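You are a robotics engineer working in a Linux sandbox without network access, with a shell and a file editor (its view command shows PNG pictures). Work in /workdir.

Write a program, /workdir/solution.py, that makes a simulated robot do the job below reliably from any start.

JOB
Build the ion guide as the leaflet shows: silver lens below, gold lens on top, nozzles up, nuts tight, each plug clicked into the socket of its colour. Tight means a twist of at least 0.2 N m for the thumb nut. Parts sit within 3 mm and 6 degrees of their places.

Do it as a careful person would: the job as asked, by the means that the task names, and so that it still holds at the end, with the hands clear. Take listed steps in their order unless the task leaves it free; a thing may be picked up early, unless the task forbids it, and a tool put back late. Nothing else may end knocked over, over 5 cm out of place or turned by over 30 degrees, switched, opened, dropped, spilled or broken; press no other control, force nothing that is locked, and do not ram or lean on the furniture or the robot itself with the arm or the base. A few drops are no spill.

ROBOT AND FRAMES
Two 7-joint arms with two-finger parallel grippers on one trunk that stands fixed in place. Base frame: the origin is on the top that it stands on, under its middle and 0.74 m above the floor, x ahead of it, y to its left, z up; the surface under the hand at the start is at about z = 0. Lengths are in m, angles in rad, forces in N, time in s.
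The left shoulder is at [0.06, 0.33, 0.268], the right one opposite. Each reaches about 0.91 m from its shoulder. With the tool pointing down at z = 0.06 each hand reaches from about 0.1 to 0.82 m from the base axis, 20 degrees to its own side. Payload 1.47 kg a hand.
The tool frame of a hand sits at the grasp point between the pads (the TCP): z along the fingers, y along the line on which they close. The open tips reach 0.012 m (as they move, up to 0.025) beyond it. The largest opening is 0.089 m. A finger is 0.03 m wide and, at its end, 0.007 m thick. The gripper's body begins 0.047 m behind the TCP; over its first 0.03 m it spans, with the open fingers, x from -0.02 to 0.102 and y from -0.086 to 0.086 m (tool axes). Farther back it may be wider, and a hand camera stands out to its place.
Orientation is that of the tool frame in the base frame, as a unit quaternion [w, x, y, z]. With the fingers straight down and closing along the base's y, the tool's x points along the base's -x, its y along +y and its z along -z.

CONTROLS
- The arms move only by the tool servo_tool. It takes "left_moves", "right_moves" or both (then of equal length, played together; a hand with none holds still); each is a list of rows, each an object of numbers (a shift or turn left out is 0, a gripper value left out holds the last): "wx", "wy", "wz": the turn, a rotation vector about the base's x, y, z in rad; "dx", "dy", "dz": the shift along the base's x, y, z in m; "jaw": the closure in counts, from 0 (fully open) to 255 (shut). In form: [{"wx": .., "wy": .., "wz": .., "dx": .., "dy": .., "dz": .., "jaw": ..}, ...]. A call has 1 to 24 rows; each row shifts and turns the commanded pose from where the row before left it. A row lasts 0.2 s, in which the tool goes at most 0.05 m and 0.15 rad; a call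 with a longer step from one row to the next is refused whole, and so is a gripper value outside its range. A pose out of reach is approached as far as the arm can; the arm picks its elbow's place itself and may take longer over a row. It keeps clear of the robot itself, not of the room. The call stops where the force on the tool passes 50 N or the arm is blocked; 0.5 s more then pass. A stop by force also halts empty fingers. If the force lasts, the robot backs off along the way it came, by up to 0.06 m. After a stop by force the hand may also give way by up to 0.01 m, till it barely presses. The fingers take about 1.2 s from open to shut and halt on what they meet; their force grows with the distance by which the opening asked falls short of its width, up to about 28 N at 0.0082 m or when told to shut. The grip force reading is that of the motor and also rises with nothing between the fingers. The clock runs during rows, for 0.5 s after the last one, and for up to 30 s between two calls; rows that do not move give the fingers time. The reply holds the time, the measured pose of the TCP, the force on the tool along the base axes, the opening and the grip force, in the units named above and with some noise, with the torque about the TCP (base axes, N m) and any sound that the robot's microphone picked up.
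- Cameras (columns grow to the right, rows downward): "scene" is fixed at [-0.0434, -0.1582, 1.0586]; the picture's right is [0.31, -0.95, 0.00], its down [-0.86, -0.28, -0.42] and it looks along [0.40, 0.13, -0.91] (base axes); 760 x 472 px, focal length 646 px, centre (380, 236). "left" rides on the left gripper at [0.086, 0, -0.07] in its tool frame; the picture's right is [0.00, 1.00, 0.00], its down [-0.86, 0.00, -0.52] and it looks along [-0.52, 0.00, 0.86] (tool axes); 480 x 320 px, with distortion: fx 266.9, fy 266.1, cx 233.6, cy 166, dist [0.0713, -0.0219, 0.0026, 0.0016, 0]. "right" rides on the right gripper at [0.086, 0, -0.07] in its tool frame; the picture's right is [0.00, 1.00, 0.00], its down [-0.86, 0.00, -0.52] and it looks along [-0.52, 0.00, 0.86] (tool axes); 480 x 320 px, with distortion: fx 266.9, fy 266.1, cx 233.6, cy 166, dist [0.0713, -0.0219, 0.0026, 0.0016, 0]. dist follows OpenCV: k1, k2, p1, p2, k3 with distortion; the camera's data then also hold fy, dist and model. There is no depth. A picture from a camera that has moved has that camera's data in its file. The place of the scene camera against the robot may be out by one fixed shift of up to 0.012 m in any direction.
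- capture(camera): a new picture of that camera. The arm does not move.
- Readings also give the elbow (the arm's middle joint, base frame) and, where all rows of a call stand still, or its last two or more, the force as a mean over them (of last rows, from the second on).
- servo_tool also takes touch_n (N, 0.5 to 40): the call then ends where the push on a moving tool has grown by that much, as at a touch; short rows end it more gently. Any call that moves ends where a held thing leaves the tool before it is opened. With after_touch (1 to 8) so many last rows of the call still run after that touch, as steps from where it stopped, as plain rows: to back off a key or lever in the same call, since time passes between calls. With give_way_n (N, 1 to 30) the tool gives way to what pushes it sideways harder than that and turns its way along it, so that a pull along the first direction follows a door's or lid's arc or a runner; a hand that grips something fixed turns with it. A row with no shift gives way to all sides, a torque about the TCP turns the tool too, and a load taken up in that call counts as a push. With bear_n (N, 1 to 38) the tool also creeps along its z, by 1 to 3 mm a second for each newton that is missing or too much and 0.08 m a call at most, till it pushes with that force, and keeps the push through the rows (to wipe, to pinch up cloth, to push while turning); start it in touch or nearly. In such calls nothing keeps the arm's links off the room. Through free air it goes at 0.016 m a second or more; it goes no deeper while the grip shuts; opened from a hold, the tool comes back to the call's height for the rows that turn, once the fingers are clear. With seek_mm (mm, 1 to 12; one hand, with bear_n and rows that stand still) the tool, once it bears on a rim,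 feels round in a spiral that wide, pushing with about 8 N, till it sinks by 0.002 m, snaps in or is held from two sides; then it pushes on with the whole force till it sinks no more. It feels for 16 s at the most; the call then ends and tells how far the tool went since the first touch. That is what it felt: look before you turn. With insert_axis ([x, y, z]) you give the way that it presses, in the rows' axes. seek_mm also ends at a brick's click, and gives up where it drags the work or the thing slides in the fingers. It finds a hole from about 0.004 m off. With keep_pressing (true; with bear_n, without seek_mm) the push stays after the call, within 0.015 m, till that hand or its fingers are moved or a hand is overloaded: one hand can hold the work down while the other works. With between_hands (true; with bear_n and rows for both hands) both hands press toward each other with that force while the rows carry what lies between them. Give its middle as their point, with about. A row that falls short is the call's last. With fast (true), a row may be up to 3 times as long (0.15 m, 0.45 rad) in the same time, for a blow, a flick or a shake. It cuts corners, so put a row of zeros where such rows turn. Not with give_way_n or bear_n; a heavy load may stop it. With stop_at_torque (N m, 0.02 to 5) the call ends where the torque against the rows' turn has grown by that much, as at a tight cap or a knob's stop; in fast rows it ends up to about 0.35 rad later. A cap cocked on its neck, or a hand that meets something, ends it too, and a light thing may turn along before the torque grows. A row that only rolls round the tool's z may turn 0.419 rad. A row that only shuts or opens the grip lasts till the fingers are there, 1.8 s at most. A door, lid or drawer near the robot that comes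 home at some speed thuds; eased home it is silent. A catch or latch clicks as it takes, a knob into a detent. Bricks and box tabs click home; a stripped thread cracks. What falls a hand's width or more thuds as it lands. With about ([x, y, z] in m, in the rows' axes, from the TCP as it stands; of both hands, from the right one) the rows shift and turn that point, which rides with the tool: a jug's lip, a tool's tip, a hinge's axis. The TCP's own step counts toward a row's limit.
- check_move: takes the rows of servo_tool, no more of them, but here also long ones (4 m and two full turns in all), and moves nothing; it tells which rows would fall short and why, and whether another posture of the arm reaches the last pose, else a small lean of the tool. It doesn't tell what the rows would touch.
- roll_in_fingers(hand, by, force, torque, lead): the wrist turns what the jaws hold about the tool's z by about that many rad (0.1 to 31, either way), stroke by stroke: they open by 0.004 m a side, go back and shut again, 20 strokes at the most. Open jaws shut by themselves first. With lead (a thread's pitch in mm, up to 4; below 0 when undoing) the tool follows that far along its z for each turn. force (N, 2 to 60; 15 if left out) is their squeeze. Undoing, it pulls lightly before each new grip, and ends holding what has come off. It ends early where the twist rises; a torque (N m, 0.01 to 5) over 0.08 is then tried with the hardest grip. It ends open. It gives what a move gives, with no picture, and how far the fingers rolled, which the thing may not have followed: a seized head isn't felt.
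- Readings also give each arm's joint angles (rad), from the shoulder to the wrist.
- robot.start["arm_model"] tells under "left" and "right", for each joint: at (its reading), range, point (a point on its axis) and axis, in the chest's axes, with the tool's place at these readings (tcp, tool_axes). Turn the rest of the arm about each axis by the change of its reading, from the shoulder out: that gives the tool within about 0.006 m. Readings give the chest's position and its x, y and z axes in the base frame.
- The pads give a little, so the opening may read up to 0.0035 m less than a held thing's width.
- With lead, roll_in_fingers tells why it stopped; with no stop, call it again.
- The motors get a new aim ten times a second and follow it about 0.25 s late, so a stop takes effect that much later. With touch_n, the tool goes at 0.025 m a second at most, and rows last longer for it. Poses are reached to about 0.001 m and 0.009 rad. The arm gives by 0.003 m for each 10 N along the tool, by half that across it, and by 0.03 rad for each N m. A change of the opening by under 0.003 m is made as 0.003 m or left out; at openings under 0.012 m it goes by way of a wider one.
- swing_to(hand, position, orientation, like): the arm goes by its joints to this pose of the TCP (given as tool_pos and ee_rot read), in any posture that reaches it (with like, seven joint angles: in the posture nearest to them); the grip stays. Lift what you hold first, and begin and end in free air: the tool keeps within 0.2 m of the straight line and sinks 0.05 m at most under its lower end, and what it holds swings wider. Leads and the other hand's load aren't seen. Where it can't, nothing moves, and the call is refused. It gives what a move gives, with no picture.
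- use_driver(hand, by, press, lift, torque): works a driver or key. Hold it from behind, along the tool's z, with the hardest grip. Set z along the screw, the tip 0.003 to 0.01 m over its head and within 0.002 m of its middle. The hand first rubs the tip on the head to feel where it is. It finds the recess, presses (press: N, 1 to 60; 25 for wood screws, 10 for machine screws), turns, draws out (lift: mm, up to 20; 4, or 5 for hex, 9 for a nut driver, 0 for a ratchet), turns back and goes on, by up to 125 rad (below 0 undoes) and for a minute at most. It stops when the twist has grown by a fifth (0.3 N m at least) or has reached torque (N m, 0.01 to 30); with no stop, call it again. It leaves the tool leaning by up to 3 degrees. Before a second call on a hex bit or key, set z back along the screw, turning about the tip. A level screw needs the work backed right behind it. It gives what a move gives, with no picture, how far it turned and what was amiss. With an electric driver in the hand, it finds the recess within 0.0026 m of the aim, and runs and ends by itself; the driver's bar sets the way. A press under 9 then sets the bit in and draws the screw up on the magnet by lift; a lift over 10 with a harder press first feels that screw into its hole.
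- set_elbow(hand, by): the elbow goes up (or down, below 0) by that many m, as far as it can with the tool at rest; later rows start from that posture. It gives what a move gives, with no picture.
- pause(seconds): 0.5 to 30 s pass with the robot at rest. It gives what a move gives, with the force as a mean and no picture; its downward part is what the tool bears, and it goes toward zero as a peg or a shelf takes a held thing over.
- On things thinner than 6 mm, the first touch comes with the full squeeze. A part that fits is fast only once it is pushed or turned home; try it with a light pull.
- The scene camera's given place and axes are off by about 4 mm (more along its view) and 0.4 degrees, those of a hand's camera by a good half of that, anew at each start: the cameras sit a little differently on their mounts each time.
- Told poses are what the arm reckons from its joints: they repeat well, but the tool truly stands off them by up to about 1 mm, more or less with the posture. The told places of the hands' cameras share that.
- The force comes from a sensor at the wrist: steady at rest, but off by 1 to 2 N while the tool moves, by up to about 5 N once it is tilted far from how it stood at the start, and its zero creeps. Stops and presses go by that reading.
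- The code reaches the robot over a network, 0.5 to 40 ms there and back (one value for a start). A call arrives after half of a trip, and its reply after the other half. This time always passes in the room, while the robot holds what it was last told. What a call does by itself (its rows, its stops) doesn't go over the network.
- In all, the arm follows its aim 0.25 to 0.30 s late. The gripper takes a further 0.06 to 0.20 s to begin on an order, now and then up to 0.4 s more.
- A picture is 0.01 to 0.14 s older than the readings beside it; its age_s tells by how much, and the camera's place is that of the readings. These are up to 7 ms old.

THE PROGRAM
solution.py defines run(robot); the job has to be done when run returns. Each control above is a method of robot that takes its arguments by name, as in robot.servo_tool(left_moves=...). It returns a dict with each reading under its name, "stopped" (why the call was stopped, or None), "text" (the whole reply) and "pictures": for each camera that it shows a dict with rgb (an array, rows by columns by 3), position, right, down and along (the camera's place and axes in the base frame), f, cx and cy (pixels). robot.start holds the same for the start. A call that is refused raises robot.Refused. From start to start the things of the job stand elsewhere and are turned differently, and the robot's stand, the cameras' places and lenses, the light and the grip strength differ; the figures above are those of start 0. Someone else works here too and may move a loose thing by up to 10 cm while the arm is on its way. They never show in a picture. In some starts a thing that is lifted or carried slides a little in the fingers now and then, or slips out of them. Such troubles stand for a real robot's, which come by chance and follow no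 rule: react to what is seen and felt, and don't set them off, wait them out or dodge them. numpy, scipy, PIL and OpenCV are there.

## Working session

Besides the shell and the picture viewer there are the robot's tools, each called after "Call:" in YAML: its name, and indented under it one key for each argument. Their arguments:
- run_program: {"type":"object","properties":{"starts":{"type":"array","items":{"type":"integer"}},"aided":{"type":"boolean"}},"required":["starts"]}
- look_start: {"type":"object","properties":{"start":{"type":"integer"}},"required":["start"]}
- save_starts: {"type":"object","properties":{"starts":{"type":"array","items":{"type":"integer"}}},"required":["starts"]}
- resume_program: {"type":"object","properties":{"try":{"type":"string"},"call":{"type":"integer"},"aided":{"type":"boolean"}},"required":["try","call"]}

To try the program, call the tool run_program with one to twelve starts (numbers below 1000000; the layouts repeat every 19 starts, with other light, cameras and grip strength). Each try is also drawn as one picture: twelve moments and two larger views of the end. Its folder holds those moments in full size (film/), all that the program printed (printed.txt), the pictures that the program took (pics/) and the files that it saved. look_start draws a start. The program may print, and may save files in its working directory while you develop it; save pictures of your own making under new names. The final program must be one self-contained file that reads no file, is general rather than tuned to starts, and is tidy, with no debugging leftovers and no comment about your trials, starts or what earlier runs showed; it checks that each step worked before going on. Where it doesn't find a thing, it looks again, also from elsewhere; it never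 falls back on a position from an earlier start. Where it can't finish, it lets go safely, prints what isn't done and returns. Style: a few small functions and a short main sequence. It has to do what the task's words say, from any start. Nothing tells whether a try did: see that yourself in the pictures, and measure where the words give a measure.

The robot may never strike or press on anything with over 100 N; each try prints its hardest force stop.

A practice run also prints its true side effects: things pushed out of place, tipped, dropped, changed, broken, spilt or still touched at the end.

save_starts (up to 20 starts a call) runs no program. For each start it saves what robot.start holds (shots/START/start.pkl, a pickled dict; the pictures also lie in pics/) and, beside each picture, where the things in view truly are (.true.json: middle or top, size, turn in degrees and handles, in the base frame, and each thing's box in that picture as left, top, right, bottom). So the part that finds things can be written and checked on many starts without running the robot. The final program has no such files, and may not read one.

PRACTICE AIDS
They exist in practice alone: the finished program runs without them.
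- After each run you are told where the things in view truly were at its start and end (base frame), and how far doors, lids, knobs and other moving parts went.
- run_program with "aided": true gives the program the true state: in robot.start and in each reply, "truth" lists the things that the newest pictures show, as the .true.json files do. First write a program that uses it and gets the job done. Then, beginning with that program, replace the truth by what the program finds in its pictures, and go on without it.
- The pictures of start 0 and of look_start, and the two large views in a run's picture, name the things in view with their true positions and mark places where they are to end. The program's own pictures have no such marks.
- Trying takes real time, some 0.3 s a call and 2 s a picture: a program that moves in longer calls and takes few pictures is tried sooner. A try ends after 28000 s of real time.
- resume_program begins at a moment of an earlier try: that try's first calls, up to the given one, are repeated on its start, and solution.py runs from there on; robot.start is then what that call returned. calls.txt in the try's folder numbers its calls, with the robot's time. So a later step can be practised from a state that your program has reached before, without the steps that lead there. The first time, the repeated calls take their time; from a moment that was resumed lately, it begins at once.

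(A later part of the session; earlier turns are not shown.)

View /tmp/ends.png

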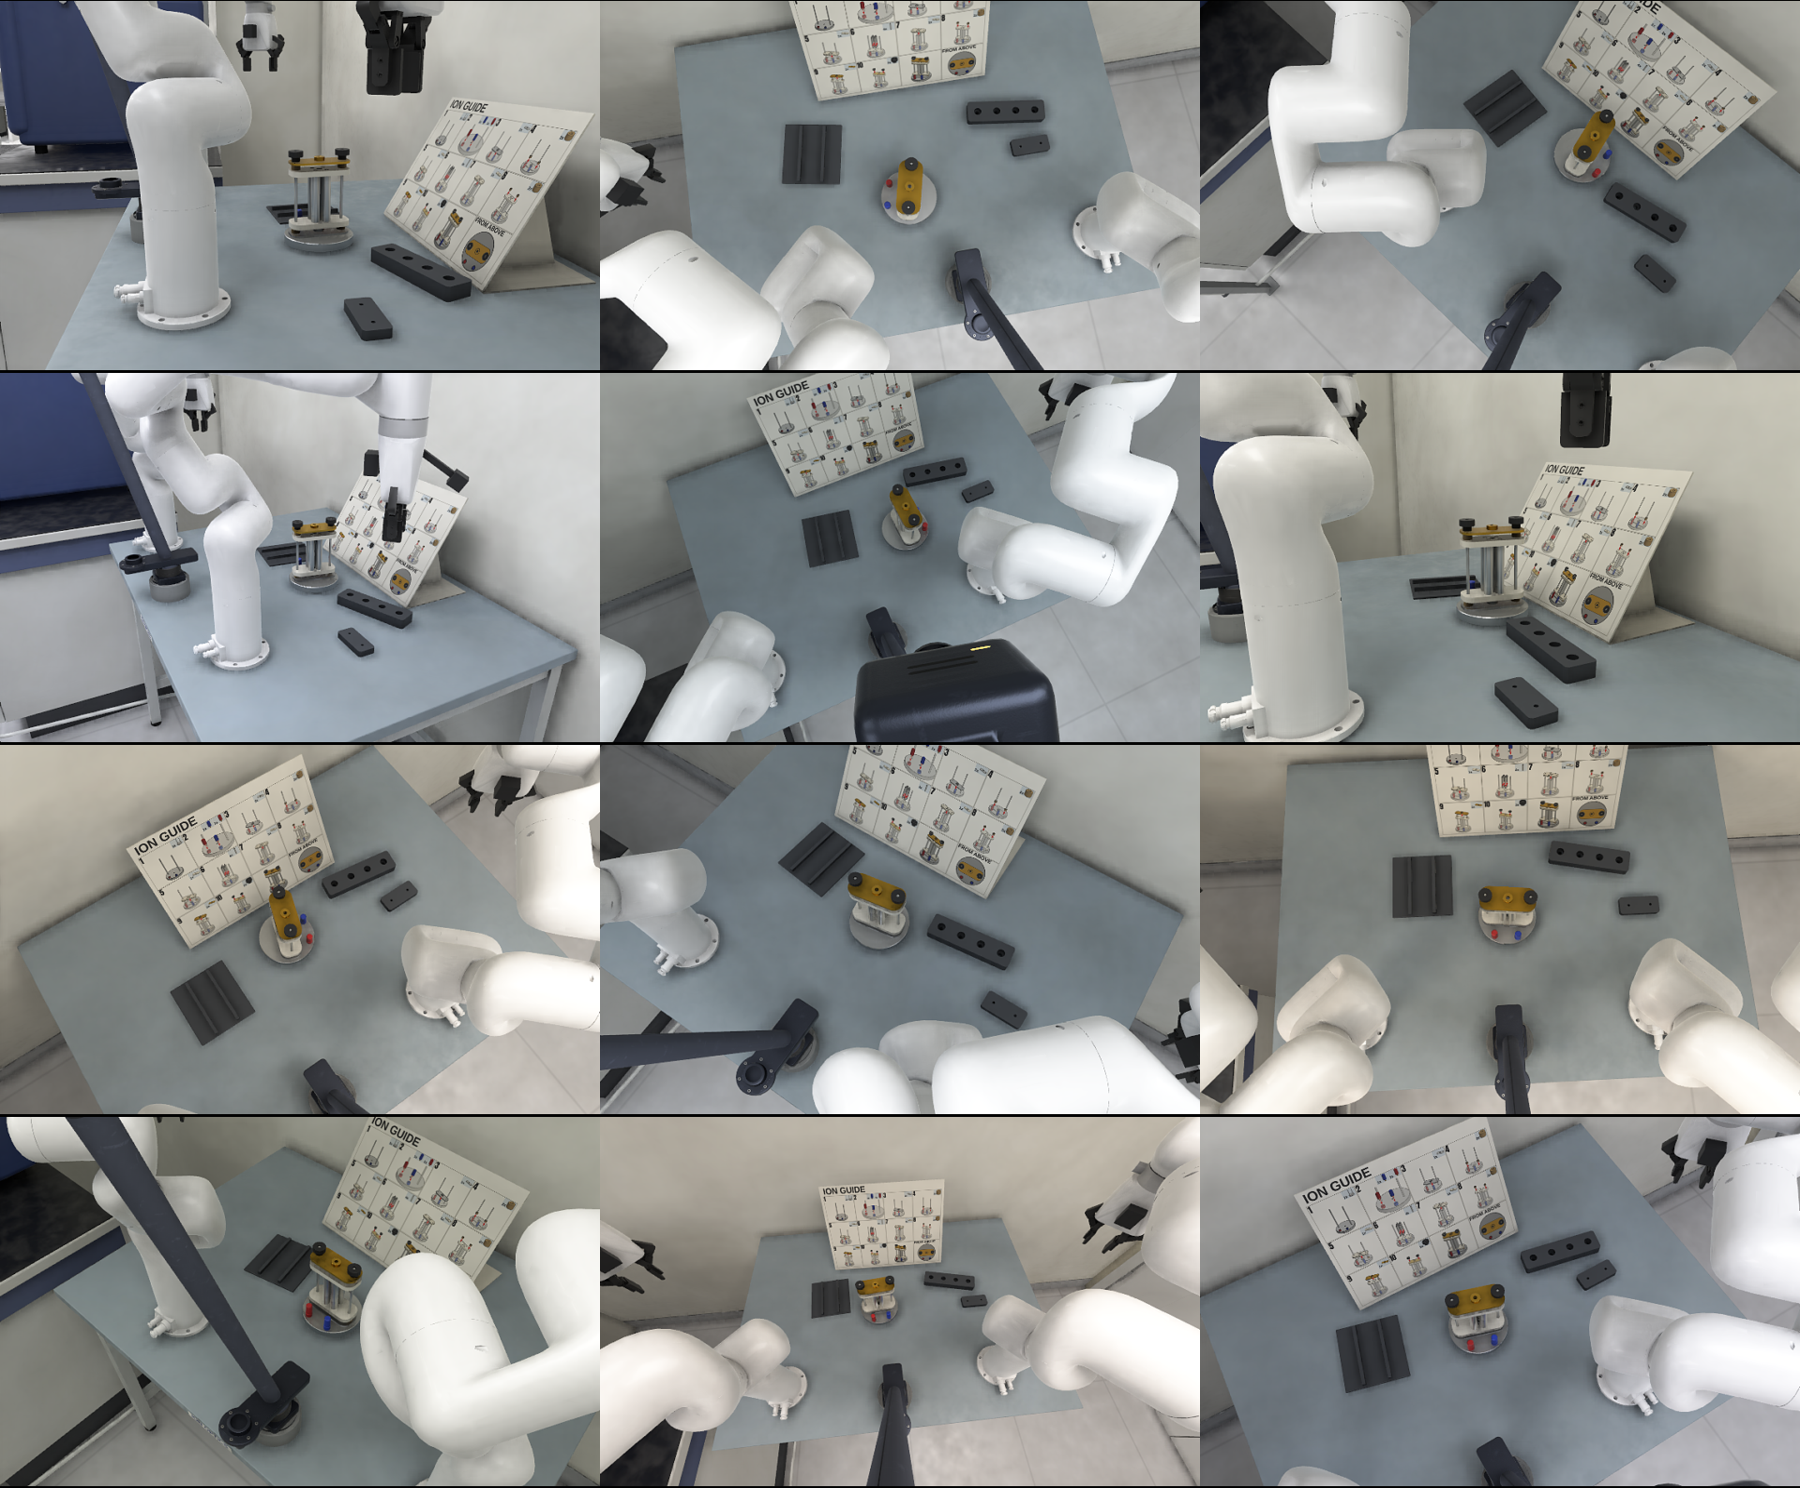

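```bash
cd /workdir && cat > /tmp/surv.py <<'E'
import glob,re
for d in sorted(glob.glob('/workdir/runs/035_start*')):
    L=[l.split() for l in open(d+'/calls.txt')]
    s=''.join({'servo_tool':'v','swing_to':'S','pause':'p','capture':'c','roll_in_fingers':'R'}.get(l[3],'?') for l in L)
    for m in re.finditer(r'(?:S{1,3}v?pc){5,}',s):
        if m.start()>100: print(d[-3:],'survey at call',m.start()+1,'t',L[m.start()][1],'views',m.group().count('c'),'before:',s[m.start()-24:m.start()])
E
python /tmp/surv.py; for r in 033_start163 033_start157 033_start156 033_start155; do python - <<E
import re
L=[l.split() for l in open('/workdir/runs/$r/calls.txt')]
s=''.join({'servo_tool':'v','swing_to':'S','pause':'p','capture':'c','roll_in_fingers':'R'}.get(l[3],'?') for l in L)
for m in re.finditer(r'(?:S{1,3}v?pc){5,}',s):
    if m.start()>100: print('$r',m.start()+1,s[m.start()-24:m.start()])
E
done; ls runs/035_start165/pics | head -3
```

```text
164 survey at call 572 t 837.5 views 8 before: vvvvvvvvvvvvvpcSSv?vpcvv
164 survey at call 597 t 862.4 views 8 before: pcSpcSpcSpcSpcSpcSpcSpcv
165 survey at call 419 t 607.9 views 8 before: vpcvvvvvvpcSv?vpcvvvvvvv
165 survey at call 445 t 636.0 views 8 before: pcSpcSpcSpcSpcSpcSpcSpcv
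165 survey at call 565 t 851.3 views 8 before: vvvS?vpcvpcvvpcvvvvvvpcv
165 survey at call 590 t 876.7 views 8 before: pcSpcSpcSpcSpcSpcSpcSpcv
165 survey at call 671 t 999.5 views 8 before: vvvvvvvvpcSSv?vpcvvvvvvv
165 survey at call 696 t 1026.0 views 8 before: pcSpcSpcSpcSpcSpcSpcSpcv
165 survey at call 751 t 1129.9 views 16 before: cvvvvS?vvvvSv?vpcvvvvvvv
165 survey at call 814 t 1221.1 views 16 before: cSpcSpcSpcSSv?vpcvvvvvvv
166 survey at call 222 t 373.6 views 8 before: pcvpcvvpcvvvvvvpcSv?vpcv
166 survey at call 247 t 399.5 views 8 before: pcSpcSpcSpcSpcSpcSpcSpcv
167 survey at call 231 t 404.5 views 8 before: pcvpcvvpcvvvvvvpcSv?vpcv
167 survey at call 257 t 431.6 views 8 before: pcSpcSpcSpcSpcSpcSpcSpcv
170 survey at call 141 t 203.7 views 8 before: S?vpcvpcvvpcvvvvvSv?vpcv
170 survey at call 167 t 232.1 views 8 before: pcSpcSpcSpcSpcSpcSpcSpcv
173 survey at call 451 t 671.3 views 8 before: vvpcvvvvvvpcSv?vpcvvvvSv
173 survey at call 476 t 696.6 views 8 before: pcSpcSpcSpcSpcSpcSpcSpcv
173 survey at call 512 t 762.1 views 8 before: cSpcSpcSpcSpcSSv?vpcvvvv
173 survey at call 539 t 792.4 views 8 before: pcSpcSpcSpcSpcSpcSpcSpcv
173 survey at call 578 t 847.0 views 16 before: cSpcSpcSpcSSv?vpcvvvvvvv
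033_start163 569 pcvvvvvvpcSSv?vpcvvvvvvv
033_start163 594 pcSpcSpcSpcSpcSpcSpcSpcv
033_start157 330 pcvvvvvvpcSSv?vpcvvvvvvv
033_start157 356 pcSpcSpcSpcSpcSpcSpcSpcv
033_start156 465 Sv?vpcvvvvS?vvvvSv?vpcvv
033_start156 491 pcSpcSpcSpcSpcSpcSpcSpcv
033_start155 208 cvpcvvpcvvvvvvpcSv?vpcvv
033_start155 234 pcSpcSpcSpcSpcSpcSpcSpcv
000_left.json
000_left.png
000_right.json
```

```bash
cd /workdir && cat > /tmp/show.py <<'E'
import glob,sys
from PIL import Image, ImageDraw
def caps(run):
    L=[l.split() for l in open(f'/workdir/runs/{run}/calls.txt')]
    C=[int(l[0]) for l in L if l[3]=='capture']
    P=[p for p in sorted(glob.glob(f'/workdir/runs/{run}/pics/*.png'),key=lambda p:int(p.split('/')[-1].split('_')[0])) if not p.split('/')[-1].startswith('000')]
    assert len(C)==len(P),(len(C),len(P))
    return list(zip(C,P))
cases=[('164',572),('166',222),('167',231),('170',141),('165',419),('165',565),('165',671),('165',751),('165',814),('173',451),('173',512),('173',578)]
W=Image.new('RGB',(480*4,320*3))
for i,(s,n) in enumerate(cases):
    c,p=[x for x in caps('035_start'+s) if x[0]<n][-1]
    m=Image.open(p).convert('RGB'); ImageDraw.Draw(m).text((5,5),f'{s} call {c}',fill=(255,0,0)); W.paste(m,(480*(i%4),320*(i//4)))
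W.save('/tmp/cases.png')
E
python /tmp/show.py
```

```text
(no output)
```

View /tmp/cases.png

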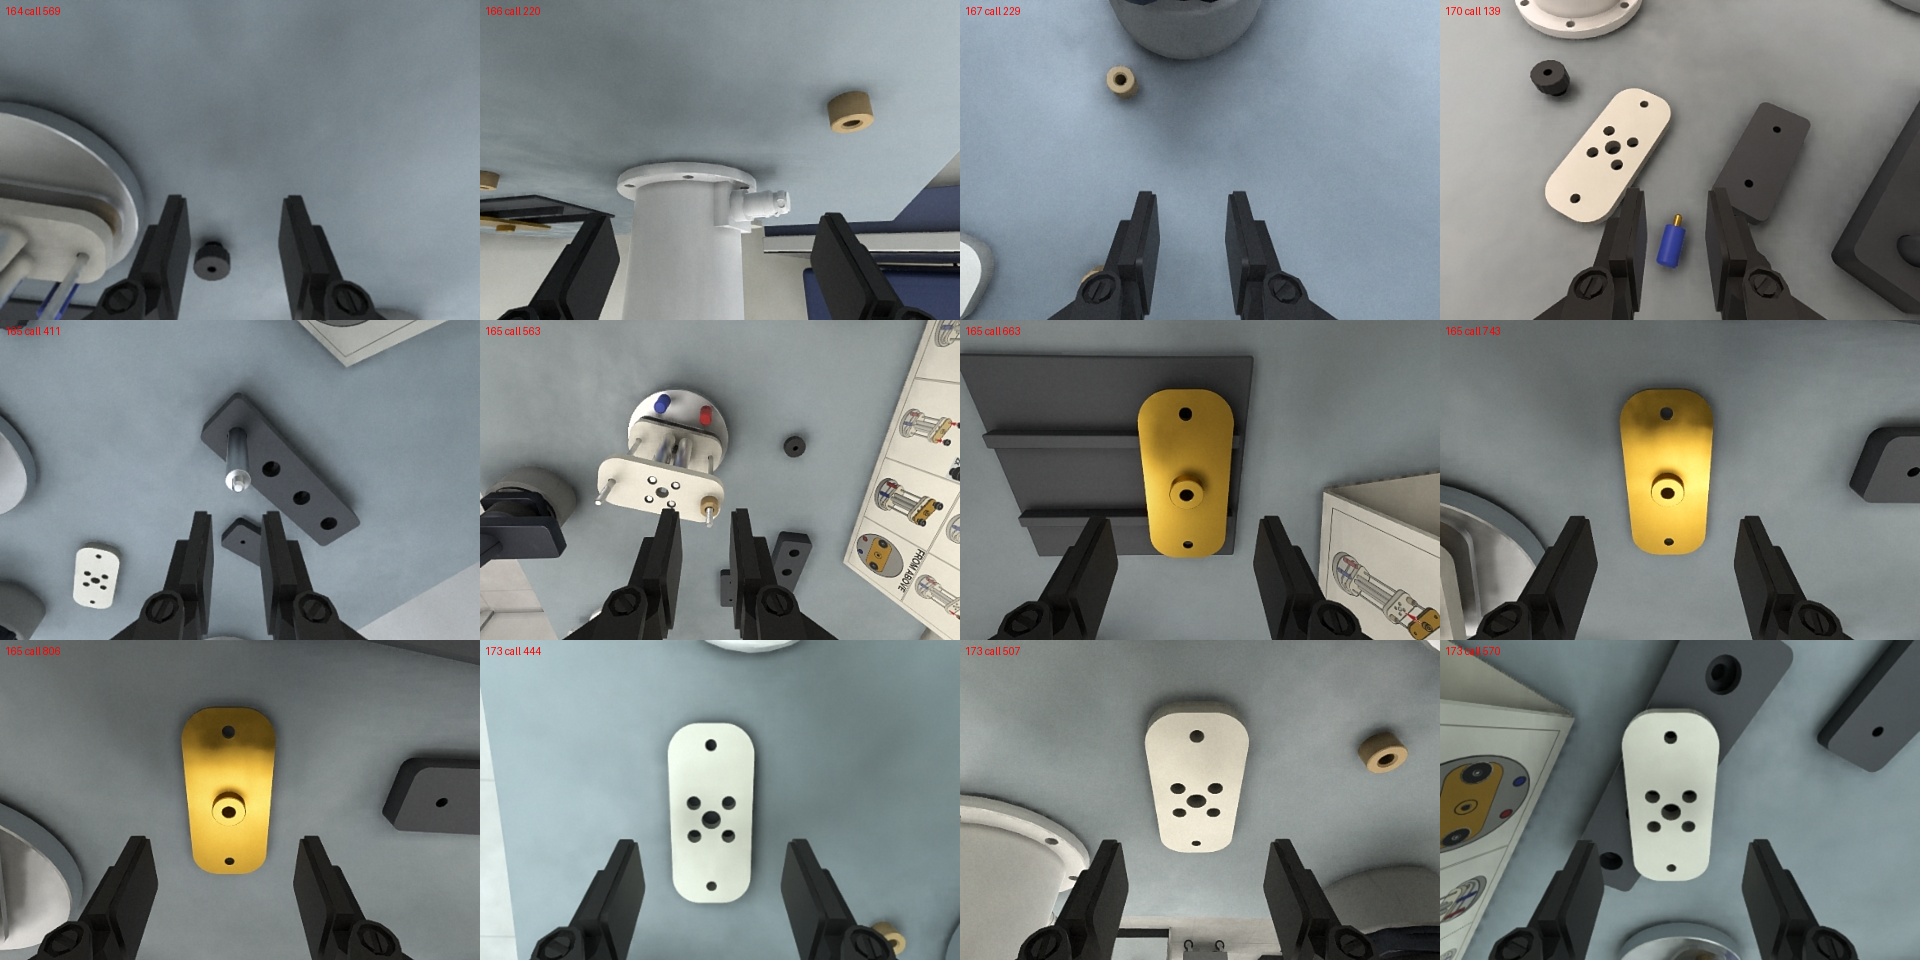

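```bash
cd /workdir && cmp solution.py runs/035_start175/solution.py && echo same && grep -nc "truth\|pickle\|open(" solution.py; grep -n "print(" solution.py
```

```text
same
0
1717:        print(f"Not finished: {failure}. Not mounted: {', '.join(loose) or 'nothing'}. The nuts are not both tight.")
```

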